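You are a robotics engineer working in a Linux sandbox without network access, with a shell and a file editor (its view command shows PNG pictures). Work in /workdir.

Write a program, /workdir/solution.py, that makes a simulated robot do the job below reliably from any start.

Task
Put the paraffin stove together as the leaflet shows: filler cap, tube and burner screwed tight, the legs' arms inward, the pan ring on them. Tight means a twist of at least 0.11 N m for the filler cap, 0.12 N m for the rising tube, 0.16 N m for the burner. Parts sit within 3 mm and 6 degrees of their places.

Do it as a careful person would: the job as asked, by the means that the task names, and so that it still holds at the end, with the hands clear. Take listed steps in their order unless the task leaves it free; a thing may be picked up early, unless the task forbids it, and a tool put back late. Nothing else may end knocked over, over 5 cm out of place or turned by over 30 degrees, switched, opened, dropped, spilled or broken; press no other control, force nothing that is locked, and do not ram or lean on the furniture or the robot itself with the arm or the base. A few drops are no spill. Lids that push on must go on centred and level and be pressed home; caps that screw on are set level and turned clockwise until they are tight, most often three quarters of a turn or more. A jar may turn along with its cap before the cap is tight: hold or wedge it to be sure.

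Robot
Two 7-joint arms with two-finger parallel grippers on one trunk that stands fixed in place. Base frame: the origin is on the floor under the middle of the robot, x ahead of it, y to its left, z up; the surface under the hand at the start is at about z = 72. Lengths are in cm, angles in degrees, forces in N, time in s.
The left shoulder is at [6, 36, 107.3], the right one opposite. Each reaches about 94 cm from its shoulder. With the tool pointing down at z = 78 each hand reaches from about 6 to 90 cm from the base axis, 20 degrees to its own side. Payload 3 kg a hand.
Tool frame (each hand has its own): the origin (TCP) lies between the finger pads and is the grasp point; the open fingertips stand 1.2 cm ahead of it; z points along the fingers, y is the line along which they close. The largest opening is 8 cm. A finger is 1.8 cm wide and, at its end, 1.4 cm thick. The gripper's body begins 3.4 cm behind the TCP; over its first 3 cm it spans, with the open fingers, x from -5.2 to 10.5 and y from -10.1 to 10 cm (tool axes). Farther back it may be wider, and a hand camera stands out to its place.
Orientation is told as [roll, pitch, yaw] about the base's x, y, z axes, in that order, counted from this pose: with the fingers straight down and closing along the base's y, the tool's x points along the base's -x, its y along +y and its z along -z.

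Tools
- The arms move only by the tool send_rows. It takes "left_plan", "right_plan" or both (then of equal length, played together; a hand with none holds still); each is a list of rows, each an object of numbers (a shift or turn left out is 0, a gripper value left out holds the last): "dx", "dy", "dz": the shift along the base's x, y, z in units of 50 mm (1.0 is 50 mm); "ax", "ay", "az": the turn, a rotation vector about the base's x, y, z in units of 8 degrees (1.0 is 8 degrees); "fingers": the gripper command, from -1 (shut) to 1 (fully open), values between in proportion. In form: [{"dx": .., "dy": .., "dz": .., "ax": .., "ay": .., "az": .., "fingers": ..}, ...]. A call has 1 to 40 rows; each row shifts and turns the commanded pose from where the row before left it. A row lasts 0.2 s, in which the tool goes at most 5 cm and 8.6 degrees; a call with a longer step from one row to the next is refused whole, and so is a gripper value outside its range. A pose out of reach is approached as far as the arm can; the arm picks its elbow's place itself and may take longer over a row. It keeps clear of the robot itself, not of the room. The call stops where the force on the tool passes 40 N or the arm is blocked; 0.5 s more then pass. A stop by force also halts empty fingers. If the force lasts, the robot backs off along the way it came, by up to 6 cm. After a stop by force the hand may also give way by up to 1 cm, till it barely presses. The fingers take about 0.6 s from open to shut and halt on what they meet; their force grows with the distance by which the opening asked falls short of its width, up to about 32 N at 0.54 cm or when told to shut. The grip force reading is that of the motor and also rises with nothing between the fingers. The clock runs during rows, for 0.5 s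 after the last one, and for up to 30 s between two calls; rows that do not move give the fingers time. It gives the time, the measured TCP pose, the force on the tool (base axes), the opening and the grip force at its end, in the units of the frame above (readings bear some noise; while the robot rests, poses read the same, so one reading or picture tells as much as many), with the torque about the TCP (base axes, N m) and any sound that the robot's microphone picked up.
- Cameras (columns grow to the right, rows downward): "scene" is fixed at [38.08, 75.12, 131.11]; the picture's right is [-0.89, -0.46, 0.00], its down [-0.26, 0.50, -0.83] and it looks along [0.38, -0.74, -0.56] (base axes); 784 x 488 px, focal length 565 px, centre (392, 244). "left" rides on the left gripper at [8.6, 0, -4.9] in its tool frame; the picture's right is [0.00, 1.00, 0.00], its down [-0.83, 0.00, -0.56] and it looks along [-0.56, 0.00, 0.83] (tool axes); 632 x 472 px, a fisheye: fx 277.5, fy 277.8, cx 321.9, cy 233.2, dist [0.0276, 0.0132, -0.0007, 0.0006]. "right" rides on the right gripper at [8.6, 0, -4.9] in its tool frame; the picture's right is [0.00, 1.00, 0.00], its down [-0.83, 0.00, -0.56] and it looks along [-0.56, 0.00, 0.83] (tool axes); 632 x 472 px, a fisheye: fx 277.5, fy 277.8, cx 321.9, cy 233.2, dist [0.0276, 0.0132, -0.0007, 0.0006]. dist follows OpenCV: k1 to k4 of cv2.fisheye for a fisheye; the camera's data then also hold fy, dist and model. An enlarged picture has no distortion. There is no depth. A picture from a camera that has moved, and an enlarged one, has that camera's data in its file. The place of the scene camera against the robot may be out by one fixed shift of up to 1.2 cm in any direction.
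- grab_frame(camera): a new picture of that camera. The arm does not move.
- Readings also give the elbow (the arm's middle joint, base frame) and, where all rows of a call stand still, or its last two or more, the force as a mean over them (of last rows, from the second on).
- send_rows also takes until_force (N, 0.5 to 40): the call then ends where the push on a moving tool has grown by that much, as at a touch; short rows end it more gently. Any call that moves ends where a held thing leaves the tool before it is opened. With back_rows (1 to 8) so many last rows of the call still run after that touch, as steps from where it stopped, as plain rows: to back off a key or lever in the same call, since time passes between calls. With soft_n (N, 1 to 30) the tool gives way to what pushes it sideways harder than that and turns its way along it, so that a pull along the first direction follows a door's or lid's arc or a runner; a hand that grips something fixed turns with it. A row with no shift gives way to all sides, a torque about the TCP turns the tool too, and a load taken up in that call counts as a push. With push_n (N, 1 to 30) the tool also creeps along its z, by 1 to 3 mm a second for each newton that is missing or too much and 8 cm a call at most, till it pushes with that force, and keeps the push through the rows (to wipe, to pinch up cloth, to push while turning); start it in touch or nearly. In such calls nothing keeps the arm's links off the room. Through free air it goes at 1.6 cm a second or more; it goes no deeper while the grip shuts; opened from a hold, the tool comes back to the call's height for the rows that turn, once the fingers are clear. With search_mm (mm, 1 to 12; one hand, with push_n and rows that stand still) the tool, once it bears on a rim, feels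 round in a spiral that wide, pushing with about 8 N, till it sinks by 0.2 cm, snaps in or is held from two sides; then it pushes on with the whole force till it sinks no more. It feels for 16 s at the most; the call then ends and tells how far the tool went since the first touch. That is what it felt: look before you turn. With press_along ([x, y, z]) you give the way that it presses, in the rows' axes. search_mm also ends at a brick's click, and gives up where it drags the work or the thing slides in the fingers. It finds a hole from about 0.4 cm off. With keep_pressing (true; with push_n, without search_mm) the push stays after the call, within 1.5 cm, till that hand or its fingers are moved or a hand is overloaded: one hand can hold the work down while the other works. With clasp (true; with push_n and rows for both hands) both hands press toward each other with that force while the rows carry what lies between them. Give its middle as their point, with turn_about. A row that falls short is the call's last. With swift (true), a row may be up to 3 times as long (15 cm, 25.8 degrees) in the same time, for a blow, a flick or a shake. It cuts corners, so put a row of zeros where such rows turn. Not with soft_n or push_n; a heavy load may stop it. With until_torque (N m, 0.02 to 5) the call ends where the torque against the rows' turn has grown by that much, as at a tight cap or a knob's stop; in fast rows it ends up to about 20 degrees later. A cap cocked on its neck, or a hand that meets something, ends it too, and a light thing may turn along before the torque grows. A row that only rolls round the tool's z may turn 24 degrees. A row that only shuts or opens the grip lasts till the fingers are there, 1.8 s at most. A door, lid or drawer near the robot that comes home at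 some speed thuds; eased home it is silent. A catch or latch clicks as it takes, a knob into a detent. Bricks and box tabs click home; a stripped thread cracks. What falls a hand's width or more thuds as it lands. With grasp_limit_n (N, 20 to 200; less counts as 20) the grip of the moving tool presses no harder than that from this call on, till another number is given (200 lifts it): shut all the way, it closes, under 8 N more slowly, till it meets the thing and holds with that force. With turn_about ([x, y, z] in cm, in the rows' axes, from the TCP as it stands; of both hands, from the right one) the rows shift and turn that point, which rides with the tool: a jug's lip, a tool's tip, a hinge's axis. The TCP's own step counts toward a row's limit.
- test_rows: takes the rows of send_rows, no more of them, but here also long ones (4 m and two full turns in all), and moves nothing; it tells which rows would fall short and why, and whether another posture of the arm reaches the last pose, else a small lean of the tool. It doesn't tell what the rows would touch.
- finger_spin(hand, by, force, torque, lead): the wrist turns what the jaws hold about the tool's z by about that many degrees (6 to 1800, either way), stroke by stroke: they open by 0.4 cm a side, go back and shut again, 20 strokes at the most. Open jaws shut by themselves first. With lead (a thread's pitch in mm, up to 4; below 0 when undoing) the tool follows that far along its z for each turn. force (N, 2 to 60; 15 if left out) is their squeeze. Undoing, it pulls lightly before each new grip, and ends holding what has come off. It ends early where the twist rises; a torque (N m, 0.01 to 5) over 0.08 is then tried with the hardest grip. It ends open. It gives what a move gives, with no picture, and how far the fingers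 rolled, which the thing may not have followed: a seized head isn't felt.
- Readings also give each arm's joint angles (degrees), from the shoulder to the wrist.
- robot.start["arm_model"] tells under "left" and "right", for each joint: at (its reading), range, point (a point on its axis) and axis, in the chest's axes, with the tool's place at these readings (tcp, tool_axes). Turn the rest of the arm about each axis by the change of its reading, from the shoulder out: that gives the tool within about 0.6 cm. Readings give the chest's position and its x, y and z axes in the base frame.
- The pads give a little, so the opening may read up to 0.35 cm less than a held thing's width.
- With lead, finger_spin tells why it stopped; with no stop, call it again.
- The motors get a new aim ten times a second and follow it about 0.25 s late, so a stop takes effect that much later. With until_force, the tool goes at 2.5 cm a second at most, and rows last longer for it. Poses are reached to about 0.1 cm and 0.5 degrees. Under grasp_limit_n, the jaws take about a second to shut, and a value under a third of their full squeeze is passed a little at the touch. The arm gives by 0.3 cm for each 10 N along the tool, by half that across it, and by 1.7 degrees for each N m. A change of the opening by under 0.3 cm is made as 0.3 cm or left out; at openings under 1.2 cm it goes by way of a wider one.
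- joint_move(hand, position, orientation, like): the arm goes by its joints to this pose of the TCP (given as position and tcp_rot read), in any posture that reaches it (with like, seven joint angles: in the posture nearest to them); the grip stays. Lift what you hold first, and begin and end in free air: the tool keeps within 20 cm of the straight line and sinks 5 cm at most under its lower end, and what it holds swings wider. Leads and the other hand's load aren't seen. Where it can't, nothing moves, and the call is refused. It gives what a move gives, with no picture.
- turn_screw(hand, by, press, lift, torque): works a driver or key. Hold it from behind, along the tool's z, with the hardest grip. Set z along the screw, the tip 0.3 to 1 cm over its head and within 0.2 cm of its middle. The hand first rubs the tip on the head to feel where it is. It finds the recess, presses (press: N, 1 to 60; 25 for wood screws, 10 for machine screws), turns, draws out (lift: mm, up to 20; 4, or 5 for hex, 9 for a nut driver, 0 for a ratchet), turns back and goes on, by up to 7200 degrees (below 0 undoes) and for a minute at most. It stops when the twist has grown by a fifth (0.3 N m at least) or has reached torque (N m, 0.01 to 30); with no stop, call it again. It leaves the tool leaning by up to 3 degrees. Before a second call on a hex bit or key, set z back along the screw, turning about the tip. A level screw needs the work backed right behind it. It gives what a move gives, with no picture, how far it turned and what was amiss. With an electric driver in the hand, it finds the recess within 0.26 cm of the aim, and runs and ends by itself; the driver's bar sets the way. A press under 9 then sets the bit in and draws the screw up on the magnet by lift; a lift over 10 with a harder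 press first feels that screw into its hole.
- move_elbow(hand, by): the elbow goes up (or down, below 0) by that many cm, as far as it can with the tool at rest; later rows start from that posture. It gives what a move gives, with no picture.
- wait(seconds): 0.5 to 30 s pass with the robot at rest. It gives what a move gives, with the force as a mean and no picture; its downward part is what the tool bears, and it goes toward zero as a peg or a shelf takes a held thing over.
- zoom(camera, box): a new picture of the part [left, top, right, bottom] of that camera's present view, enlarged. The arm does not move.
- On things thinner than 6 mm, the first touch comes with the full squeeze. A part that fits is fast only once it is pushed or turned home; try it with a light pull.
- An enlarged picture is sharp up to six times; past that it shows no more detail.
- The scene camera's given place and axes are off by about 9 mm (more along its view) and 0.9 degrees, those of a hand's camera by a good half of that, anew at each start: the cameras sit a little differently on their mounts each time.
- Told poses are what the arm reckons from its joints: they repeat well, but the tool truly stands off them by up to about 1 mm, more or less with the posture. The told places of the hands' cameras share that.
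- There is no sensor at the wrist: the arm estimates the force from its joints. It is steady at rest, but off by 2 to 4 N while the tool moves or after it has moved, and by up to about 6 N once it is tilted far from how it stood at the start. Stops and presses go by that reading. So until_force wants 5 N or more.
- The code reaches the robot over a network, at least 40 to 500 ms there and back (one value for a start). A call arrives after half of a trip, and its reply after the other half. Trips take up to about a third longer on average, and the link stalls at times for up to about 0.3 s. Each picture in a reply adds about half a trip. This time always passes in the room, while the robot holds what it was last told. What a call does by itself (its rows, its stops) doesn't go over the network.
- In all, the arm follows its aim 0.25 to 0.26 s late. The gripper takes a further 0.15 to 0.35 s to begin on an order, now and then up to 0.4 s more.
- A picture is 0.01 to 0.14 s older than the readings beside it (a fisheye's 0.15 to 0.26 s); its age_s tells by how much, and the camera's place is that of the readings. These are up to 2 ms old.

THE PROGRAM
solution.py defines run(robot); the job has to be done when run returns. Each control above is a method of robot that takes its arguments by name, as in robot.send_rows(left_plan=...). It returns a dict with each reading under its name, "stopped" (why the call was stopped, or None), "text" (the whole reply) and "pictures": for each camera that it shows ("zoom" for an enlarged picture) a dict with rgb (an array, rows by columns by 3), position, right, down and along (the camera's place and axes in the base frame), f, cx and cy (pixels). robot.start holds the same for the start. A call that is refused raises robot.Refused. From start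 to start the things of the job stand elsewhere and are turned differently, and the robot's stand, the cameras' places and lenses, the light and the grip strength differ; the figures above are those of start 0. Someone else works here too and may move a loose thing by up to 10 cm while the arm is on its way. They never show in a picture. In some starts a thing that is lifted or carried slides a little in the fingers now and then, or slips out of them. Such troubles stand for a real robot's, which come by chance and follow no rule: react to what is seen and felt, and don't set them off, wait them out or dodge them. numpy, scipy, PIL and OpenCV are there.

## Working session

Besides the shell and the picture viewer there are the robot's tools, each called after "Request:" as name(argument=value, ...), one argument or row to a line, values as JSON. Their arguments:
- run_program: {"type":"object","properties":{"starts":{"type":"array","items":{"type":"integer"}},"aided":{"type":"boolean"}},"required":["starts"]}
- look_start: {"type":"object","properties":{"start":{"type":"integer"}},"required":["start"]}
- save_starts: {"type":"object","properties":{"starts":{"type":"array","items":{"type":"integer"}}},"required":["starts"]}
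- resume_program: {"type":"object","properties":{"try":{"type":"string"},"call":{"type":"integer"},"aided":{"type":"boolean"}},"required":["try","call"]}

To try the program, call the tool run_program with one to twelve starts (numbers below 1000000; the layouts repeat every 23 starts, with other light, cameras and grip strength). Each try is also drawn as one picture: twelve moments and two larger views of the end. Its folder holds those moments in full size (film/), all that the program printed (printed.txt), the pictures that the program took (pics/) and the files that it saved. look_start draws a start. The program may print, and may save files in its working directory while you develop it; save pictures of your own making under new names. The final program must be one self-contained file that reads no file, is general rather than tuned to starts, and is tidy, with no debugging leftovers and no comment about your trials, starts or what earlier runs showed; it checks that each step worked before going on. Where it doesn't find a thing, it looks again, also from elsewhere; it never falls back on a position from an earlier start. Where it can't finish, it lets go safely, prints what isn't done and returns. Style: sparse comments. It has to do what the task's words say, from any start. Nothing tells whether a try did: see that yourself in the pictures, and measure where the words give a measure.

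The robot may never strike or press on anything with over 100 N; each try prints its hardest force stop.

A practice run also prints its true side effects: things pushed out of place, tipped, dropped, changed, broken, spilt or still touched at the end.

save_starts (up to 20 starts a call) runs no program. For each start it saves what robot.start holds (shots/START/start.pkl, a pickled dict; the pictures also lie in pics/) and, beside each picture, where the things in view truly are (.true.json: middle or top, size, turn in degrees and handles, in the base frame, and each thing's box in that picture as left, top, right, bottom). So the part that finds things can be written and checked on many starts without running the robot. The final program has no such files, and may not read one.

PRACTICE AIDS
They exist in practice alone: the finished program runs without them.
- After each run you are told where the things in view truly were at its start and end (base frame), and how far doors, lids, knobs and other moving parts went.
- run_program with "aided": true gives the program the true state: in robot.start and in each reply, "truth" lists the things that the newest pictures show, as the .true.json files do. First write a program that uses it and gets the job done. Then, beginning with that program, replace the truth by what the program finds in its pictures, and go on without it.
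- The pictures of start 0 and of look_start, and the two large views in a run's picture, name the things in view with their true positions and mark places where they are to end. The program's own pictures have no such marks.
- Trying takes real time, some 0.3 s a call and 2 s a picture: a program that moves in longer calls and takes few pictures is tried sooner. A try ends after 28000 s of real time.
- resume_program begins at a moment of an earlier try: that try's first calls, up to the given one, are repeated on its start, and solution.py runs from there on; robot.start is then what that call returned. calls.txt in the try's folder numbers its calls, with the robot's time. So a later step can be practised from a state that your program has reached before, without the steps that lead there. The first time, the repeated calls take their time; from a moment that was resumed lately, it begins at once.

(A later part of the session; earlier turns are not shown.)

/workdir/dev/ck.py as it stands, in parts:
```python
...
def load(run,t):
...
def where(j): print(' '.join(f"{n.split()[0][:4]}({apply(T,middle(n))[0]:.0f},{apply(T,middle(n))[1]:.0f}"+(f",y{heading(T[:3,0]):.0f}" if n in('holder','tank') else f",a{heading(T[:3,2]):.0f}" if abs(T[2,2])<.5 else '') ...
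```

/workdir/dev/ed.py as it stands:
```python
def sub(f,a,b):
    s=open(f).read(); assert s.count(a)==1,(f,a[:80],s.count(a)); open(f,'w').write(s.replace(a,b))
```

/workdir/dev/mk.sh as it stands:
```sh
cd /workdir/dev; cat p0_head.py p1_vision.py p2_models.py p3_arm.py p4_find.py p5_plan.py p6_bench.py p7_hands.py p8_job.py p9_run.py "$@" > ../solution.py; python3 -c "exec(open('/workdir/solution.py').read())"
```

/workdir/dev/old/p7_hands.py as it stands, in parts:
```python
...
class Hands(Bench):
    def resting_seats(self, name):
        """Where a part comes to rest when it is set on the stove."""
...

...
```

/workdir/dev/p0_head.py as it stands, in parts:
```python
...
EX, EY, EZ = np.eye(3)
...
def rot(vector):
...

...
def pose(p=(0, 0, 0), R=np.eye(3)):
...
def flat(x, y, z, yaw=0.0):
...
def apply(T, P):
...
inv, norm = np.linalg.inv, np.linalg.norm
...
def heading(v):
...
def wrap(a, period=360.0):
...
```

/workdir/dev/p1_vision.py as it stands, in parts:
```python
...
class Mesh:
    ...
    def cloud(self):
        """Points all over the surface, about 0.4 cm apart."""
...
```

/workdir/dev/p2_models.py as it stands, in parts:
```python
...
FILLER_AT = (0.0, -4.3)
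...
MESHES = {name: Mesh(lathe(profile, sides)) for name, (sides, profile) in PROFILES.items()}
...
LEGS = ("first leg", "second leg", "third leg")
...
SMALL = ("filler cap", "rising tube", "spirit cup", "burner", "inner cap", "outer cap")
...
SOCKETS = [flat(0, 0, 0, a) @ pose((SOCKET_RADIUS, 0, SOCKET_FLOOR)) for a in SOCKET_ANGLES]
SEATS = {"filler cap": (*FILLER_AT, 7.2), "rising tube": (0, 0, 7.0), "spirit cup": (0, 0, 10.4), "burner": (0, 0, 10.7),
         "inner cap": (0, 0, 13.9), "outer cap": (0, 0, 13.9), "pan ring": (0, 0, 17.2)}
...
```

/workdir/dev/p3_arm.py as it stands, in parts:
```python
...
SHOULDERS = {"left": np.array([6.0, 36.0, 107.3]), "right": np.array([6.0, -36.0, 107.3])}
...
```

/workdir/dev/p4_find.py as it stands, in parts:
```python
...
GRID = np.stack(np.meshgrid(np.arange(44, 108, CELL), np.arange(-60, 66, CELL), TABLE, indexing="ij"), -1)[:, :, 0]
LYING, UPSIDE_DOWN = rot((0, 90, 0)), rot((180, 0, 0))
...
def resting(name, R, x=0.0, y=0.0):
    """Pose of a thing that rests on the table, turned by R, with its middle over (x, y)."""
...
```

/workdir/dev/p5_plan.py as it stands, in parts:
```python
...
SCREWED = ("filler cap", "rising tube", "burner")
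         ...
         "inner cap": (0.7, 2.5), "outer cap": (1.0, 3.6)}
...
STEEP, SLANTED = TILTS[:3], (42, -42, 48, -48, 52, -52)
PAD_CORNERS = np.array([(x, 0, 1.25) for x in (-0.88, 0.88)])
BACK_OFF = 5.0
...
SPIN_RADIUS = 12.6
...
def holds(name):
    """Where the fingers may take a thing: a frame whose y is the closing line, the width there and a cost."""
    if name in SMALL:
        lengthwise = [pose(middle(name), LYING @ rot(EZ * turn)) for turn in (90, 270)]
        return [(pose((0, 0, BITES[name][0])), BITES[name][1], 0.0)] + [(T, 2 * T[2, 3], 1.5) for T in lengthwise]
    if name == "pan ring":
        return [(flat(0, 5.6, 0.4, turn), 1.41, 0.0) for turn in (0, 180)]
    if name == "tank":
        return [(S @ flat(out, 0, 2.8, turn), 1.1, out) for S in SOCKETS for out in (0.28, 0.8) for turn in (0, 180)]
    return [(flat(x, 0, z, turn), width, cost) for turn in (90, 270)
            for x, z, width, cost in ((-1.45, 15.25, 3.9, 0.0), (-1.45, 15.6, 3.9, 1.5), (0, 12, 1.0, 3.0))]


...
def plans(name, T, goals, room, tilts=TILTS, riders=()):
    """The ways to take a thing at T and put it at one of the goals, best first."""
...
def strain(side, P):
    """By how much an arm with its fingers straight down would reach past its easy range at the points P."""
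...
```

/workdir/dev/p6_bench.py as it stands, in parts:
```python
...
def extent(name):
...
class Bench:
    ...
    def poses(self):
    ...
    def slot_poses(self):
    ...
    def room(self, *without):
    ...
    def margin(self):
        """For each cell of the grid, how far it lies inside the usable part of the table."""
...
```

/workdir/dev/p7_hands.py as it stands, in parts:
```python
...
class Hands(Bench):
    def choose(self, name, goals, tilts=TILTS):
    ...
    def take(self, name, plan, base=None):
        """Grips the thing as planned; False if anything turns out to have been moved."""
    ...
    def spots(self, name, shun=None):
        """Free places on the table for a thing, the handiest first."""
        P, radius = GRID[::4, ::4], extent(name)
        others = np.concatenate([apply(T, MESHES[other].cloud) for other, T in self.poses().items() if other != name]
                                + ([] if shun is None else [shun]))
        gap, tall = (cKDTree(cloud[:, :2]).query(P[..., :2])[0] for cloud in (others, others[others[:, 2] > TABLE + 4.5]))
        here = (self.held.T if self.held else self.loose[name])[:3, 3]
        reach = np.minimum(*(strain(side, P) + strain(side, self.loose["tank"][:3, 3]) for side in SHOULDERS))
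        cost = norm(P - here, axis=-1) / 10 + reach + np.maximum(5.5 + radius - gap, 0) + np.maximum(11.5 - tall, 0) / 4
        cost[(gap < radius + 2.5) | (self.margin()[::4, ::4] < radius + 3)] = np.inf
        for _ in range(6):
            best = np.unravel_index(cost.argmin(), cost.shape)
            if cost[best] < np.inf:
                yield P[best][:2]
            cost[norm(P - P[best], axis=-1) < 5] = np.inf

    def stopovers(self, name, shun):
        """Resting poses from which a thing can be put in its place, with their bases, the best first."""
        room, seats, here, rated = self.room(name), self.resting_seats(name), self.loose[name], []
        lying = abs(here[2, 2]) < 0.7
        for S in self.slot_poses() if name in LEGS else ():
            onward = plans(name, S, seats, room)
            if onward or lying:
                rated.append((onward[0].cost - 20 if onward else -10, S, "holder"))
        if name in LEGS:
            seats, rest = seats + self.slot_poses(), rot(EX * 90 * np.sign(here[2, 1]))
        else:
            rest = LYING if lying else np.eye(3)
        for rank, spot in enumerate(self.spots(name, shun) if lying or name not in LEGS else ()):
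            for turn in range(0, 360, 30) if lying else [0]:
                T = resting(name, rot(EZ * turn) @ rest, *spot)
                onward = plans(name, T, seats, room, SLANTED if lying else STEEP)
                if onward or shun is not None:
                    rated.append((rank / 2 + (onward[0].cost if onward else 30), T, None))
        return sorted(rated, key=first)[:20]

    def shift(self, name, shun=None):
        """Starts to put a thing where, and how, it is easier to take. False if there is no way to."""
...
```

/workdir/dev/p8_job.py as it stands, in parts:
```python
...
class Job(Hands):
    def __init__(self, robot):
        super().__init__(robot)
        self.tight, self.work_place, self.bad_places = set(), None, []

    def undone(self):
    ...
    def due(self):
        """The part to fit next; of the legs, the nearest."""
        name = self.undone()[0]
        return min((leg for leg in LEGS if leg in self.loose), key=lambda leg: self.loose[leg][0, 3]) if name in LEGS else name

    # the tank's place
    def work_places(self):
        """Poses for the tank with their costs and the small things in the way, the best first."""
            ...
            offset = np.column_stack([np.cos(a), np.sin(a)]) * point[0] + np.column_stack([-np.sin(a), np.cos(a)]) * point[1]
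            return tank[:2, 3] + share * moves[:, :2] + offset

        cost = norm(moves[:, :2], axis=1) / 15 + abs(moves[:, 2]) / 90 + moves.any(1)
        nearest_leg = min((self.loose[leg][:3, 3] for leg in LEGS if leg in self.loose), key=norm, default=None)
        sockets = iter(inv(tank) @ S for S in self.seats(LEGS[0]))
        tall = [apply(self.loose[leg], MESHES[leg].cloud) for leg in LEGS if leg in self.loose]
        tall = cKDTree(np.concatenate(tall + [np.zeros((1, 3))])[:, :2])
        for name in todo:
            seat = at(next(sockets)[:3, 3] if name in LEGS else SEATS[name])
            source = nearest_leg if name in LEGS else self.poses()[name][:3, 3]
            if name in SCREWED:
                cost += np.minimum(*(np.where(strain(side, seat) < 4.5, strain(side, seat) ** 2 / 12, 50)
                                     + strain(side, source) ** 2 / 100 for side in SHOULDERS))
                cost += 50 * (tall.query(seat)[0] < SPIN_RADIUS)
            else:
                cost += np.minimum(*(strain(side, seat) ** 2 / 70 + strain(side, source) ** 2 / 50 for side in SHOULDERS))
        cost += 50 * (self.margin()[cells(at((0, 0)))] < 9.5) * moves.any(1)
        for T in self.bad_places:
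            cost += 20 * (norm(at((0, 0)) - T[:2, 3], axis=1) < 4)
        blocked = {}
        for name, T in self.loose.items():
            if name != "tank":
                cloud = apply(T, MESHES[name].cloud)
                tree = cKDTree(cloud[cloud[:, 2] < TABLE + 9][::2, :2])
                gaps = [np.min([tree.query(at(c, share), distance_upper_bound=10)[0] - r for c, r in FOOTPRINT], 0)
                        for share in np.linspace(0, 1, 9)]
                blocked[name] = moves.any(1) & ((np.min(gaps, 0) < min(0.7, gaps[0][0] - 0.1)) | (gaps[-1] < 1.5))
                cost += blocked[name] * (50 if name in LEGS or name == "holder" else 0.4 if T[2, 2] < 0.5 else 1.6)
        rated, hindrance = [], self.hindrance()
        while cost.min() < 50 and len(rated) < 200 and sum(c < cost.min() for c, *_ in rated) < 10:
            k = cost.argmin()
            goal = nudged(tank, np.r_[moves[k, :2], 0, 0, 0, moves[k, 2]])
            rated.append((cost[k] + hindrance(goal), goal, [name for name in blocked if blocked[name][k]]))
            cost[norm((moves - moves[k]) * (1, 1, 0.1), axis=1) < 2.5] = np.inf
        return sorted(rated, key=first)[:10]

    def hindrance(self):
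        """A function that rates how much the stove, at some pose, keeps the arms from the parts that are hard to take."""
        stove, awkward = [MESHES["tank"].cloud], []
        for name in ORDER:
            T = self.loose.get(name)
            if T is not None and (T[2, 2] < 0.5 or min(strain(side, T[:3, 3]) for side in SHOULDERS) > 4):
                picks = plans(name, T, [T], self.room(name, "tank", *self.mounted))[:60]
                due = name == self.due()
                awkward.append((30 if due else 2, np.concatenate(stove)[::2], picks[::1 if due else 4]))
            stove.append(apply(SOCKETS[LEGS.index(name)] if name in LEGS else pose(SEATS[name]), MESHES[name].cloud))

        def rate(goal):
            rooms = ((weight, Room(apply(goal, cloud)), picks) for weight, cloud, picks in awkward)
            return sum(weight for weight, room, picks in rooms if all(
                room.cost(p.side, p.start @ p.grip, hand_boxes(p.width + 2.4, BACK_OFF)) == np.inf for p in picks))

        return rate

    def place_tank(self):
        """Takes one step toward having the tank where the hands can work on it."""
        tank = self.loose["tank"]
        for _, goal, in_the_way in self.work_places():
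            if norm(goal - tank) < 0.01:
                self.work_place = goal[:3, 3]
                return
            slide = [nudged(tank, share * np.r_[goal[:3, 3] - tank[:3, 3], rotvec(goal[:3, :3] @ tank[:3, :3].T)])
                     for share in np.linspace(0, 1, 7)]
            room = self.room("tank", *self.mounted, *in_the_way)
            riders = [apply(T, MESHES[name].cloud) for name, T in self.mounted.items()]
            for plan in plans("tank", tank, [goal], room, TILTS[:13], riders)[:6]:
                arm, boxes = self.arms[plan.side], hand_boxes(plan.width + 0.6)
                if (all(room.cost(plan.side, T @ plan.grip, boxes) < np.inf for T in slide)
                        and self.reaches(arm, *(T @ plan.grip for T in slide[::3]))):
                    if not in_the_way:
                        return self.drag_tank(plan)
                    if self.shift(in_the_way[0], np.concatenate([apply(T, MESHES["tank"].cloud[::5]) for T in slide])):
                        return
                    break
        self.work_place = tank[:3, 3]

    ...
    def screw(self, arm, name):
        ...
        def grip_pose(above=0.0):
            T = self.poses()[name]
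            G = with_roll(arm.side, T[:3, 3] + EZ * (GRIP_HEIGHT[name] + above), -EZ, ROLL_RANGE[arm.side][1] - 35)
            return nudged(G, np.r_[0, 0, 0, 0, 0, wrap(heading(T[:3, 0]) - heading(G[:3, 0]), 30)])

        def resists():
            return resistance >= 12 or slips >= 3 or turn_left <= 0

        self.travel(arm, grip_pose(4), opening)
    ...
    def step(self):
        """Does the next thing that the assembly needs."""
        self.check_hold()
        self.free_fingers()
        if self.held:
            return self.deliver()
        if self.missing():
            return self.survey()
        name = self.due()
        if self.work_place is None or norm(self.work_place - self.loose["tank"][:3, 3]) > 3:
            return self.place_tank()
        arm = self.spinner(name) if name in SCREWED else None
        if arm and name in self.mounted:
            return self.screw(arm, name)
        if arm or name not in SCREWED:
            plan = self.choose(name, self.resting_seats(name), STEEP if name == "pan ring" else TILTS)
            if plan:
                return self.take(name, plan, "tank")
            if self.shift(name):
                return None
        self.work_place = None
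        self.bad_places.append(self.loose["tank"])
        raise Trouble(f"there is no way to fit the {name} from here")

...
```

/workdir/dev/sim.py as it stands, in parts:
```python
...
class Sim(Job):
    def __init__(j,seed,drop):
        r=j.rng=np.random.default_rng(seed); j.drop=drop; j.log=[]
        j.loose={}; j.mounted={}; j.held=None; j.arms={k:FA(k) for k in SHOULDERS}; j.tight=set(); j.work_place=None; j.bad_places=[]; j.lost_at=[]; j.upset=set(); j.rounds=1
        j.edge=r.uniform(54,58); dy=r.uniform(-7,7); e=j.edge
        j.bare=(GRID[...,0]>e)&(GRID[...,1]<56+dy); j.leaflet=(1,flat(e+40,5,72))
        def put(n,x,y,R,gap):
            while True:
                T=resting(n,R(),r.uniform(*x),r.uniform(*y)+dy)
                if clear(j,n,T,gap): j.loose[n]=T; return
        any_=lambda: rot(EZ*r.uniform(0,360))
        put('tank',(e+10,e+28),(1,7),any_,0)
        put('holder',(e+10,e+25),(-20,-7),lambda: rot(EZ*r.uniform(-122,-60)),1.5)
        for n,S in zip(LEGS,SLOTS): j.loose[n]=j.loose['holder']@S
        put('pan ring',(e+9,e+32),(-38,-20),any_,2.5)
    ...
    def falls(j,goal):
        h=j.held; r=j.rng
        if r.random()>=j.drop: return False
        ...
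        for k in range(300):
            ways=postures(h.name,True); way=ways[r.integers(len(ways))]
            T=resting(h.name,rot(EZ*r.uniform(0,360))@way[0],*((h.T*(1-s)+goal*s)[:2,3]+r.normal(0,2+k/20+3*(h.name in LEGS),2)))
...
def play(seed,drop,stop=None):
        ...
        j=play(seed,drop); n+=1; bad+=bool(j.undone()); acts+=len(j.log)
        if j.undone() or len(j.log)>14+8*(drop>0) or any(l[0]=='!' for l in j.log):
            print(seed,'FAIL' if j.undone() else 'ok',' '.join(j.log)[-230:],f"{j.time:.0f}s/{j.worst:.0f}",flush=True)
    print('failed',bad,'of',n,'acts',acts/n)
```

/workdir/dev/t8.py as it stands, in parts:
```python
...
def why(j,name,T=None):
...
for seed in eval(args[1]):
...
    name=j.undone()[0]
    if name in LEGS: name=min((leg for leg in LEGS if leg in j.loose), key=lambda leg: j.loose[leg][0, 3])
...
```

```bash
cd /workdir/dev && python3 - <<'E'
exec(open('ed.py').read())
sub('t8.py','''    j=play(seed,float(args[0]),True); name''','''    j=play(seed,float(args[0])); name''')
sub('t8.py','''print(seed,name,f"edge{j.edge:.0f}",end=' '); where(j); why(j,name)''','''if name in j.loose: print(seed,name,f"up{j.loose[name][2,2]:.0f} edge{j.edge:.0f}",end=' '); where(j); why(j,name)''')
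sub('t8.py','''    j=play(seed,float(args[0])); name''','''    j=play(seed,float(args[0]))
    if not j.undone(): continue
    name''')
E
export OMP_NUM_THREADS=1; (timeout 560 python3 t8.py 0.2 "(100,101,104,111,112,113,115,119,123,124)" >/tmp/a.txt & timeout 560 python3 t8.py 0.2 "(126,127,128,129,130,132,135,136,141,143,149)" > /tmp/b.txt; wait); cut -c1-230 /tmp/a.txt /tmp/b.txt
```

```text
100 spirit cup up-1 edge57 tank(67,7,y13) hold(79,-7,y-85) firs(74,-7) seco(79,-7) thir(85,-6) pan(81,-26) inne(67,42) spir(82,24) burn(63,51) oute(78,48)
     left 77 0:ok 0:roll 42:ok 42:roll 42:tb2 42:th0 42:th1 42:th2
101 first leg up0 edge58 tank(68,11,y-42) hold(81,-17,y-65) seco(81,-17) thir(86,-15) pan(78,-39) firs(74,-12,a-133)
     right 79 0:ok 0:roll 0:th10 0:th9 38:roll 38:tb2 38:th10 38:th9 42:roll 42:tb2 42:th10 42:th9 48:tb2 48:tb9 48:th10 48:th9 54:tb2 54:tb3 54:th10 54:th9
104 inner cap up-1 edge57 tank(75,-1,y16) hold(78,-12,y-75) firs(73,-13) seco(78,-12) thir(84,-11) pan(85,-34) oute(69,41) inne(74,25)
     left 69 0:ok 0:roll 42:ok 42:roll 42:tb2 42:th2
111 second leg up0 edge55 tank(69,3,y123) hold(68,-20,y-107) thir(73,-22) pan(65,-35) seco(71,-12,a5)
     left 75 48:th1
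     right 61 0:th0 0:th1 48:th1
112 outer cap up-1 edge54 tank(73,5,y-152) hold(77,-12,y-91) firs(71,-12) seco(77,-12) thir(82,-12) pan(80,-32) oute(65,16)
     left 63 0:ok 0:th1 0:th2 42:ok 42:roll 42:tb2 42:th1
     right 79 42:ok 42:tb2 42:th1
113 spirit cup up-1 edge54 tank(64,-4,y-11) hold(72,-23,y-60) firs(67,-25) seco(72,-23) thir(76,-20) pan(80,-34) burn(82,37) spir(64,8) oute(72,13) inne(59,33)
     left 64 0:ok 0:th1 0:th2 0:th3 42:ok 42:roll 42:tb2 42:th1 42:th2 42:th3
     right 73 0:roll 0:th1 0:th2 0:th3 42:ok 42:tb2 42:th1
115 first leg up0 edge57 tank(67,0,y127) hold(76,-13,y-115) thir(81,-16) pan(76,-34) firs(73,14,a-48)
     left 64 0:th1 48:th1
119 inner cap up-1 edge58 tank(68,-0,y-134) hold(76,-17,y-121) firs(72,-14) seco(76,-17) thir(81,-19) pan(75,-32) oute(90,19) inne(76,4)
     left 77 0:th1 42:th1
     right 80 42:th0 42:th1
123 filler cap up0 edge57 tank(70,-3,y164) hold(81,-23,y-72) firs(75,-24) seco(81,-23) thir(86,-21) pan(86,-35) risi(79,34,a-93) spir(84,16) burn(65,15) inne(87,31) oute(67,27) fill(88,1,a12)
124 second leg up0 edge57 tank(67,18,y-34) hold(70,-8,y-64) pan(74,-28) seco(69,-20,a34)
     right 58 0:ok 0:roll 48:th1
126 third leg up0 edge54 tank(64,21,y-42) hold(66,-4,y-89) pan(65,-23) thir(80,12,a-67)
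     left 72 48:th0
127 filler cap up1 edge54 tank(81,-1,y108) hold(79,-13,y-86) firs(73,-14) seco(79,-13) thir(84,-13) pan(64,-26) fill(86,14) risi(67,21,a-71) spir(68,34) burn(86,27) inne(66,2) oute(78,16)
     left 83 18:th1 26:ok 26:roll 26:tb9 26:th1 26:th2 31:ok 31:roll 31:tb2 31:th1 31:th2 36:roll 36:tb2 36:th1 36:th2 42:roll 42:tb2 42:th1 48:th1 52:th0 52:th1
128 rising tube up0 edge57 tank(65,-1,y134) hold(71,-20,y-119) firs(67,-17) seco(71,-20) thir(76,-23) pan(72,-37) inne(82,28) oute(78,12) risi(70,8,a-81) spir(73,32) burn(63,36)
     left 68 0:th1 10:th1 18:th1 26:th1 31:th1 36:th1 38:th1 42:th1 48:th1 52:th1
     right 78 0:th1 10:th1 18:th1 26:th1 31:th1 36:th1 38:th1 42:th1 48:th1 52:th1 54:th1
129 outer cap up-1 edge56 tank(76,-3,y-126) hold(79,-19,y-73) firs(74,-21) seco(79,-19) thir(84,-17) pan(71,-38) oute(73,14)
     left 70 0:ok 0:roll 0:th1 0:th2 42:ok 42:roll 42:tb2 42:th1 42:th2 42:th3
     right 83 42:ok 42:tb2 42:th1 42:th2 42:th3
130 spirit cup up-1 edge56 tank(67,8,y92) hold(66,-19,y-94) firs(60,-19) seco(66,-19) thir(71,-20) pan(65,-36) burn(64,34) oute(84,18) spir(60,20) inne(68,18)
     left 56 0:th1 0:th2 0:th3 42:ok 42:roll 42:tb2 42:th1 42:th2
     right 78 0:th1 0:th2 0:th3 42:ok 42:tb2 42:th1
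132 third leg up0 edge55 tank(68,17,y-159) hold(73,-4,y-84) pan(70,-16) thir(82,-0,a-48)
135 third leg up0 edge56 tank(70,7,y-0) hold(75,-16,y-68) pan(72,-37) thir(83,-10,a-49)
136 filler cap up-1 edge55 tank(68,-4,y-43) hold(79,-23,y-91) firs(73,-23) seco(79,-23) thir(84,-23) pan(67,-35) risi(86,-1,a-15) spir(66,16) burn(77,17) inne(60,28) oute(65,34) fill(73,19)
     left 69 0:ok 0:roll 0:th5 0:th6 42:ok 42:roll 42:th2 42:th3 42:th5 42:th6 42:th7 42:th8
     right 87 42:th2 42:th3 42:th7
141 filler cap up-1 edge57 tank(71,30,y91) hold(73,-9,y-85) firs(67,-10) seco(73,-9) thir(78,-9) pan(71,-26) risi(85,37,a59) spir(75,41) inne(77,50) oute(79,25) fill(81,15) burn(66,46)
     left 78 0:ok 0:roll 0:th1 0:th2 42:ok 42:tb2 42:th1 42:th2 42:th3 42:th4
143 third leg up0 edge56 tank(72,8,y77) hold(71,-12,y-67) pan(74,-26) seco(88,-9,a-68) thir(82,2,a-80)
149 filler cap up1 edge54 tank(78,0,y80) hold(72,-10,y-110) firs(66,-9) seco(72,-10) thir(77,-12) pan(74,-26) fill(86,28) risi(64,31,a39) spir(66,24) burn(60,3) inne(65,12) oute(59,16)
     left 80 10:ok 10:roll 18:ok 18:roll 26:ok 26:roll 26:tb9 31:ok 31:roll 31:tb2 36:ok 36:roll 36:tb2 42:ok 42:roll 42:tb2 48:ok 48:roll 48:tb2 52:tb2 52:tb3 52:th0 52:th2
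```

```bash
cd /workdir/dev && python3 - <<'E'
exec(open('ed.py').read())
sub('p5_plan.py','''TILTS = (0, 10, -10, 18, -18, 26, -26, 31, -31, 36, -36, 42, -42, 48, -48, 52, -52, 90, -90, 138, -138, 180)
STEEP, SLANTED = TILTS[:3], (42, -42, 48, -48, 52, -52)
''','''STEEP, LEANING, SLANTED, CROSSWISE = ([tilt * way for tilt in tilts for way in (1, -1)]
                                      for tilts in ((10,), (18, 26, 31, 36), (42, 48, 52), (62, 74, 90, 106, 118, 132, 138)))
STEEP.append(0)
TILTS = STEEP + LEANING + SLANTED + CROSSWISE
''')
sub('p5_plan.py','''            for x, z, width, cost in ((-1.45, 15.25, 3.9, 0.0), (-1.45, 15.6, 3.9, 1.5), (0, 12, 1.0, 3.0))]''',
'''            for x, z, width, cost in ((-1.45, 15.25, 3.9, 0), (-1.45, 15.6, 3.9, 1.5), (0, 12, 1, 3), (0, 8, 1, 3), (0, 3, 1, 4))]''')
sub('p8_job.py','TILTS[:13]','STEEP + LEANING + SLANTED[:2]')
sub('p7_hands.py','''        lying = abs(here[2, 2]) < 0.7
        for S in self.slot_poses() if name in LEGS else ():
            onward = plans(name, S, seats, room)
            if onward or lying:
                rated.append((onward[0].cost - 20 if onward else -10, S, "holder"))
        if name in LEGS:
            seats, rest = seats + self.slot_poses(), rot(EX * 90 * np.sign(here[2, 1]))
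        else:
            rest = LYING if lying else np.eye(3)
        for rank, spot in enumerate(self.spots(name, shun) if lying or name not in LEGS else ()):
            for turn in range(0, 360, 30) if lying else [0]:
                T = resting(name, rot(EZ * turn) @ rest, *spot)
                onward = plans(name, T, seats, room, SLANTED if lying else STEEP)
                if onward or shun is not None:
                    rated.append((rank / 2 + (onward[0].cost if onward else 30), T, None))
        return sorted(rated, key=first)[:20]
''','''        fallen, side = here[2, 2] < 0.7, rot(EX * 90 * np.sign(here[2, 1])) if name in LEGS else LYING
        turns = [rot(EZ * turn) @ side for turn in range(0, 360, 30) if fallen]
        if name in LEGS:
            for S in self.slot_poses():
                onward = plans(name, S, seats, room)
                if onward or fallen:
                    rated.append((onward[0].cost - 20 if onward else -10, S, "holder"))
            seats = seats + self.slot_poses()
        elif here[2, 2] > -0.7 and name != "rising tube" or not fallen:
            turns.append(np.eye(3))
        for (rank, spot), R in itertools.product(enumerate(self.spots(name, shun)), turns):
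            T = resting(name, R, *spot)
            onward = plans(name, T, seats, room, STEEP if R[2, 2] > 0.7 else SLANTED)
            if onward or shun is not None:
                rated.append((rank / 2 + (onward[0].cost if onward else 30), T, None))
        return sorted(rated, key=first)[:30]
''')
sub('p8_job.py','''        """The part to fit next; of the legs, the nearest."""
        name = self.undone()[0]
        return min((leg for leg in LEGS if leg in self.loose), key=lambda leg: self.loose[leg][0, 3]) if name in LEGS else name
''','''        """The part to fit next; of the legs, the nearest that stands."""
        name, legs = self.undone()[0], [leg for leg in LEGS if leg in self.loose]
        return min(legs, key=lambda leg: self.loose[leg][0, 3] - 50 * self.loose[leg][2, 2]) if name in LEGS else name

    def awkward(self, name):
        """Whether a loose part leaves the arms little choice of how to take it."""
        T = self.loose.get(name)
        return T is not None and (T[2, 2] < 0.5 or min(strain(side, T[:3, 3]) for side in SHOULDERS) > 4
                                  or norm((T - self.loose["tank"])[:2, 3]) < 9 + extent(name) * (name not in LEGS))
''')
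sub('p8_job.py','''            T = self.loose.get(name)
            if T is not None and (T[2, 2] < 0.5 or min(strain(side, T[:3, 3]) for side in SHOULDERS) > 4):
                picks = plans(name, T, [T], self.room(name, "tank", *self.mounted))[:60]
                due = name == self.due()
                awkward.append((30 if due else 2, np.concatenate(stove)[::2], picks[::1 if due else 4]))
            stove.append(apply(SOCKETS[LEGS.index(name)] if name in LEGS else pose(SEATS[name]), MESHES[name].cloud))
''','''            if self.awkward(name):
                T, due = self.loose[name], name == self.due()
                picks = plans(name, T, [T], self.room(name, "tank", *self.mounted))[:60]
                awkward.append((40 if due else 2, np.concatenate(stove)[::2], picks[::1 if due else 4]))
            if name not in self.mounted and name not in LEGS:
                stove.append(apply(pose(SEATS[name]), MESHES[name].cloud))
''')
sub('p8_job.py','''        stove, awkward = [MESHES["tank"].cloud], []
''','''        stove, awkward = [MESHES["tank"].cloud] + [apply(T, MESHES[name].cloud) for name, T in self.mounted.items()], []
''')
sub('p8_job.py','''        for name in todo:
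            seat''','''        unfit = np.zeros(len(moves), bool)
        for name in todo:
            seat''')
sub('p8_job.py','''                cost += np.minimum(*(np.where(strain(side, seat) < 4.5, strain(side, seat) ** 2 / 12, 50)
                                     + strain(side, source) ** 2 / 100 for side in SHOULDERS))
                cost += 50 * (tall.query(seat)[0] < SPIN_RADIUS)
''','''                cost += np.minimum(*(np.minimum(strain(side, seat), 6) ** 2 / 12 + strain(side, source) ** 2 / 100 for side in SHOULDERS))
                unfit |= (np.minimum(*(strain(side, seat) for side in SHOULDERS)) > 4.5) | (tall.query(seat)[0] < SPIN_RADIUS)
''')
sub('p8_job.py','''        cost += 50 * (self.margin()''','''        cost += 20 * unfit + 50 * (self.margin()''')
sub('p8_job.py','''            cost += 20 * (norm(at''','''            cost += 10 * (norm(at''')
sub('p8_job.py','''        if arm or name not in SCREWED:
            plan = self.choose(name, self.resting_seats(name), STEEP if name == "pan ring" else TILTS)
            if plan:
                return self.take(name, plan, "tank")
            if self.shift(name):
                return None
        self.work_place = None
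        self.bad_places.append(self.loose["tank"])
''','''        workable = arm or name not in SCREWED
        plan = workable and self.choose(name, self.resting_seats(name), STEEP if name == "pan ring" else TILTS)
        if plan:
            return self.take(name, plan, "tank")
        if (workable or self.awkward(name) and not self.bad_places) and self.shift(name):
            return None
        self.work_place = None
        self.bad_places.append(self.loose["tank"])
''')
sub('p8_job.py','(workable or self.awkward(name) and not self.bad_places) and','(workable or self.awkward(name) and name not in self.fetched) and')
sub('p8_job.py','''self.shift(name):
            return None
''','''self.shift(name):
            return self.fetched.add(name)
''')
sub('p8_job.py','self.tight, self.work_place, self.bad_places = set(), None, []','self.tight, self.fetched, self.work_place, self.bad_places = set(), set(), None, []')
sub('sim.py','j.tight=set();','j.tight=set(); j.fetched=set();')
sub('sim.py','way=ways[r.integers(len(ways))]','''w=np.array({'spirit cup':(7,0,3),'inner cap':(5.5,1,3.5),'outer cap':(6,.5,3.5),'filler cap':(4,3,3),'burner':(3.5,6.5),'rising tube':(1,9)}.get(h.name,[1]*len(ways)),float); way=ways[r.choice(len(ways),p=w/w.sum())]''')
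sub('sim.py',"if j.undone() or len(j.log)>14+8*(drop>0) or any(l[0]=='!' for l in j.log):","if j.undone() or len(j.log)>16+12*(drop>0):")
sub('sim.py',"""f"{j.time:.0f}s/{j.worst:.0f}",flush=True)""","""f"{j.time:.0f}s/{j.worst:.0f}",flush=True)
        if j.undone(): pickle.dump({k:v for k,v in j.__dict__.items() if k not in('arms','held')},open(f'/tmp/sim{seed}.pkl','wb'))""")
sub('t8.py','''    j=play(seed,float(args[0]))
''','''    j=Sim(seed,0); j.__dict__.update(pickle.load(open(f'/tmp/sim{seed}.pkl','rb')))
''')
sub('t8.py','''name=j.undone()[0]
    if name in LEGS: name=min((leg for leg in LEGS if leg in j.loose), key=lambda leg: j.loose[leg][0, 3])''','name=j.due()')
E
export OMP_NUM_THREADS=1 OPENBLAS_NUM_THREADS=1; (timeout 570 python3 sim.py 0.2 "range(100,125)" > /tmp/a.txt &  timeout 570 python3 sim.py 0.2 "range(125,150)" > /tmp/b.txt; wait); cat /tmp/a.txt /tmp/b.txt
```

```text
100 FAIL fill risi>tab risi DROP risi>tab risi spir DROP !cup !cup !cup T !cup T !cup oute>tab burn>tab T !cup 84s/11
101 ok T fill risi>tab risi spir burn inne oute firs DROP seco thir DROP firs DROP !leg T firs>tab firs !leg T !leg T !leg T !leg T !leg T thir>tab thir>hol thir pan  54s/5
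103 FAIL T fill DROP fill risi>tab risi spir burn inne DROP !cap T !cap T !cap T !cap T !cap oute>tab DROP !cap 226s/136
104 FAIL fill risi spir burn DROP burn inne DROP !cap T !cap T !cap T !cap T !cap T !cap 50s/7
105 ok fill>tab T fill risi>tab DROP risi spir burn inne oute firs seco DROP thir DROP !leg T thir>tab thir>hol thir !leg T seco>tab[7] seco>hol DROP seco>tab seco>hol seco pan  50s/7
107 FAIL T fill DROP !cap T fill DROP fill>tab[10] fill risi spir burn inne oute firs DROP seco DROP thir !leg T !leg T !leg T !leg T !leg T !leg 78s/10
125 FAIL risi>tab T fill DROP !cap inne>tab DROP risi>tab !cap !cap !cap !cap !cap 84s/11
127 FAIL !cap !cap !cap !cap !cap !cap 34s/5
128 FAIL T fill risi>tab risi DROP risi>tab[7] risi spir DROP !cup T !cup T !cup T !cup T !cup oute>tab T !cup 65s/8
129 FAIL T fill risi>tab DROP risi spir burn inne DROP inne oute firs seco DROP thir !leg T !leg T !leg T !leg T !leg T !leg 16s/3
130 FAIL T fill risi spir DROP !cup T !cup T !cup T !cup T !cup T !cup 64s/9
133 FAIL T fill risi spir burn inne DROP !cap T !cap T !cap T !cap T !cap T !cap 51s/7
136 FAIL T fill DROP !cap T !cap T !cap T !cap T !cap T !cap 33s/4
138 FAIL T fill DROP fill>tab fill risi>tab risi DROP !tube T !tube T !tube T !tube T !tube T !tube 19s/3
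```

```bash
cd /workdir/dev && cat > t9.py <<'E'
import sys; args=sys.argv[1:]; sys.argv=sys.argv[:1]
exec(open('t8.py').read().split('for seed in')[0].split('\n',1)[1])
for seed in eval(args[0]):
    j=Sim(seed,0); j.__dict__.update(pickle.load(open(f'/tmp/sim{seed}.pkl','rb'))); name=j.due()
    print(seed,name,f"up{j.loose[name][2,2]:.0f} edge{j.edge:.0f}",end=' '); where(j); why(j,name)
    tank=j.loose['tank']
    for c,goal,way in j.work_places()[:4]:
        room=j.room('tank',*j.mounted,*way); riders=[apply(T,MESHES[n].cloud) for n,T in j.mounted.items()]
        print(f"      c{c:.1f}",goal[:2,3],round(wrap(heading(goal[:3,0])-heading(tank[:3,0]))),way,len(plans('tank',tank,[goal],room,STEEP+LEANING+SLANTED[:2],riders)))
E
OMP_NUM_THREADS=1 python3 t9.py "(107,125,127,129,138)" | cut -c1-250
```

```text
107 second leg up0 edge57 tank(66,27,y22) hold(73,-7,y-117) pan(84,-34) firs(67,7,a162) seco(75,-15,a-6)
     left 79 16:th1 28:th1 42:th1 48:th1
     right 65 0:ok 0:th10 0:th9 16:ok 16:th1 16:th10 16:th2 16:th5 16:th6 16:th9 28:th1 42:th1 48:th1
      c6.6 [70. 24.] 0 [] 17
      c6.9 [73. 20.] 0 [] 15
      c7.1 [70. 24.] -45 [] 15
      c7.1 [70. 24.] 45 [] 9
125 filler cap up-1 edge57 tank(67,4,y140) hold(79,-9,y-74) firs(74,-10) seco(79,-9) thir(84,-7) pan(69,-27) spir(80,33) burn(82,11) oute(85,26) fill(69,11) inne(70,25) risi(74,41,a-90)
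     left 68 42:th1 42:th2 42:th5 42:th6 42:th9 48:th1 48:th2 48:th9
     right 79 42:th1 48:th1
      c12.5 [67. 24.] 0 ['filler cap', 'inner cap'] 40
      c12.9 [67. 23.] -45 ['filler cap', 'inner cap'] 38
      c13.4 [67. 24.] 45 ['filler cap', 'inner cap'] 27
      c13.7 [67. 26.] -20 ['filler cap', 'inner cap'] 39
127 filler cap up1 edge54 tank(81,-1,y108) hold(79,-13,y-86) firs(73,-14) seco(79,-13) thir(84,-13) pan(64,-26) fill(86,14) risi(67,21,a-71) spir(68,34) burn(86,27) inne(66,2) oute(78,16)
     left 83 18:th1 26:ok 26:roll 26:tb9 26:th1 26:th2 31:ok 31:roll 31:tb2 31:th1 31:th2 36:roll 36:tb2 36:th1 36:th2 42:roll 42:tb2 42:th1 48:th1 52:th0 52:th1
      c5.2 [66.  1.] 0 ['inner cap'] 0
      c5.3 [64.  3.] 0 ['inner cap'] 0
      c5.5 [64. -1.] 20 ['inner cap'] 0
      c5.5 [68.  3.] 0 ['inner cap'] 0
129 second leg up0 edge56 tank(72,-3,y-101) hold(79,-19,y-73) pan(71,-38) seco(85,-1,a88)
      c43.4 [72. -7.] 20 [] 8
      c43.5 [65. -8.] 0 [] 8
      c43.6 [68. -9.] -20 [] 7
      c43.6 [ 65. -11.] 0 [] 8
138 rising tube up0 edge56 tank(70,10,y-177) hold(76,-14,y-85) firs(71,-14) seco(76,-14) thir(82,-13) pan(80,-28) spir(60,44) burn(71,27) inne(72,20) oute(79,28) risi(74,29,a-114)
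     left 70 0:th10 0:th7 0:th8 0:th9 10:th5 10:th6 10:th7 10:th8 16:th10 16:th5 16:th6 16:th9 18:th10 18:th5 18:th6 18:th9 26:th1 26:th10 26:th9 28:th1 28:th10 28:th9 31:th1 36:th1 38:th1 42:th1 42:th7 42:th8 48:
      c44.4 [73.  3.] 0 [] 38
      c44.9 [73.  3.] 45 [] 48
      c44.9 [73.  3.] -45 [] 17
      c45.1 [74.  5.] 20 [] 45
```

```bash
cd /workdir/dev && python3 - <<'E'
exec(open('ed.py').read())
sub('p5_plan.py','''        return [(S @ flat(out, 0, 2.8, turn), 1.1, out) for S in SOCKETS for out in (0.28, 0.8) for turn in (0, 180)]
''','''        return ([(S @ flat(out, 0, 2.8, turn), 1.1, out) for S in SOCKETS for out in (0.28, 0.8) for turn in (0, 180)]
                + [(flat(*FILLER_AT, z, turn), 2.2, 4.0) for z in (7.75, 8.05) for turn in range(0, 360, 30)])
''')
sub('p7_hands.py','''        P, radius = GRID[::4, ::4], extent(name)
''','''        P, radius = GRID[::4, ::4], min(extent(name), 6.5)
''')
sub('p8_job.py','''                    if self.shift(in_the_way[0], np.concatenate([apply(T, MESHES["tank"].cloud[::5]) for T in slide])):
                        return
                    break
''','''                    if not self.shift(in_the_way[0], np.concatenate([apply(T, MESHES["tank"].cloud[::5]) for T in slide])):
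                        self.hemmed_in.add(in_the_way[0])
                    return None
''')
sub('p8_job.py','''(50 if name in LEGS or name == "holder" else''','''(50 if name in (*LEGS, "holder", *self.hemmed_in) else''')
sub('p8_job.py','''self.tight, self.fetched, self.work_place, self.bad_places = set(), set(), None, []''','''self.tight, self.fetched, self.hemmed_in = set(), set(), set()
        self.work_place, self.bad_places = None, []''')
sub('p8_job.py','''        self.work_place = None
        self.bad_places''','''        T = self.poses()[name]
        for other in SMALL + ("pan ring",):
            if other != name and other in self.loose and workable and not plans(name, T, [T], self.room(name)):
                if plans(name, T, [T], self.room(name, other)) and self.shift(other, apply(T, MESHES[name].cloud)):
                    return None
        self.work_place = None
        self.bad_places''')
sub('p7_hands.py','''for turn in range(0, 360, 30) if fallen]''','''for turn in range(0, 360, 30) if abs(here[2, 2]) < 0.7]''')
sub('p7_hands.py','''elif here[2, 2] > -0.7 and name != "rising tube" or not fallen:
            turns.append(np.eye(3))''','''elif here[2, 2] < -0.7:
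            turns.append(UPSIDE_DOWN)
        elif name != "rising tube" or not fallen:
            turns.append(np.eye(3))''')
sub('sim.py','j.fetched=set();','j.fetched=set(); j.hemmed_in=set();')
sub('sim.py',"'spirit cup':(7,0,3),'inner cap':(5.5,1,3.5),'outer cap':(6,.5,3.5),'filler cap':(4,3,3)","'spirit cup':(7,0,0),'inner cap':(5.5,1,0),'outer cap':(6,.5,0),'filler cap':(4,3,0)")
E
export OMP_NUM_THREADS=1 OPENBLAS_NUM_THREADS=1; (timeout 575 python3 sim.py 0.15 "range(100,125)" > /tmp/a.txt &  timeout 575 python3 sim.py 0.15 "range(125,150)" > /tmp/b.txt; wait); cat /tmp/a.txt /tmp/b.txt
```

```text
105 ok fill>tab T fill risi>tab DROP risi spir burn inne oute firs seco DROP thir DROP !leg T thir>tab thir>hol thir !leg T seco>tab[7] seco>hol DROP seco>tab[7] seco>hol seco pan  52s/7
116 ok fill risi[8] spir burn inne oute firs DROP seco thir DROP firs[9] !leg T !leg T !leg T thir>tab[8] thir>hol thir DROP thir>hol thir DROP thir>tab[6] thir>hol thir pan  81s/13
failed 0 of 25 acts 18.04
125 ok risi>tab T fill DROP !cap inne>tab DROP risi>tab T fill>tab !cap T fill risi DROP risi spir burn inne oute firs DROP seco DROP thir seco>hol[9] seco !leg T firs>hol firs pan  DROP pan  87s/17
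136 ok T fill !tube T risi>tab[11] risi spir burn inne oute firs seco DROP thir DROP !leg T seco>tab[8] seco>hol DROP thir>tab thir>hol thir !leg T seco>tab[10] seco>hol seco pan  52s/7
140 FAIL T fill risi>tab risi spir burn inne[9] DROP !cap T inne>tab inne DROP inne DROP inne DROP inne oute DROP oute firs seco DROP thir DROP !leg T !leg T !leg T !leg T !leg T !leg 40s/4
143 FAIL T fill risi spir burn !cap T inne[6] oute firs seco DROP thir !leg T !leg T !leg T !leg T !leg T !leg 30s/10
```

```bash
cd /workdir/runs && for d in 00[2-9]_* 01[0-9]_* 020_*; do n=$(grep -ciE "torque|tight|T[0-9-]" $d/printed.txt); echo -n "$d:$n "; done; echo; grep -l "until_torque\|finger_spin" ../dev/e*.py; cat ../dev/e9.py | head -60
```

```text
002_start0:1 003_start0:3 004_start0:0 005_start0:0 006_start7:1 007_start7:0 008_start7:11 009_start0:0 009_start1:0 009_start10:0 009_start11:0 009_start2:0 009_start4:0 009_start5:0 009_start9:0 010_start4:0 010_start5:0 010_start9:0 011_start7:1 012_start7:0 013_start7:0 014_start7:7 015_start7:0 016_start7:9 017_start7:9 018_start7:1 019_start7:2 020_start7:0 
../dev/e4.py
../dev/e5.py
../dev/e8.py
def from_truth(b):
    legs=iter(LEGS); IN={v:k for k,v in NM.items()}
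    for t in RD['r']['truth']:
        n=IN.get(t['name'],t['name']); T=flat(*t['centre'][:2],72,t['yaw'])
        if t['name']=='stove leg': n=next(legs); T=T@pose((1.45,0,.8))
        if n=='tank': T=T@pose((-.64,-.85,0))
        if n=='rising tube': T=resting(n,rot(EZ*t['yaw'])@LYING,*t['centre'][:2])
        if n in THINGS: dict.__setitem__(b.loose,n,T)
    x0=min(T[0,3] for T in b.loose.values()); x0=min(x0-3.5,58)
    b.bare=(GRID[...,0]>x0)&(GRID[...,1]<52); b.leaflet=(1,flat(x0+40,5,72))
def run(robot):
    b=Job(robot); setup(b); from_truth(b)
    m=robot.start['arm_model']['left']
    print({k:(v if k!='joints' else [(j['at'],j['range']) for j in v]) for k,v in m.items()} if isinstance(m,dict) else m)
    b.loose['tank']=flat(63,6,72,-28); del b.loose['filler cap']; b.mounted['filler cap']=pose(SEATS['filler cap'])
    name='rising tube'; room=b.room(name); print(b.loose[name][:3,2],b.loose[name][:3,3])
    for side in b.arms: b.move(b.arms[side],PARKED[side],8,96)
    for plan in plans(name,b.loose[name],b.seats(name),room,room)[:8]:
        arm, pick, place = b.arms[plan.side], plan.start @ plan.grip, plan.goal @ plan.grip
        level = max(pick[2, 3], place[2, 3]) + 5
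        print(plan.side,'%.1f'%plan.cost,'pick z',pick[:3,2],'roll %.0f'%roll_of(plan.side,pick),'place z',place[:3,2],'roll %.0f'%roll_of(plan.side,place))
        poses=[arm.aim]; ks=[]
        for T in (shifted(pick, -BACK_OFF * pick[:3, 2]), pick,*(shifted(T, EZ * (level - T[2, 3])) for T in (pick, place)), place):
            poses+=arm.between(poses[-1],T,25,60); ks.append(len(poses)-1)
        print('   ',ks,robot.test_rows(**{f"{arm.side}_plan": arm.rows(poses[1:41])})["text"][:420])
```

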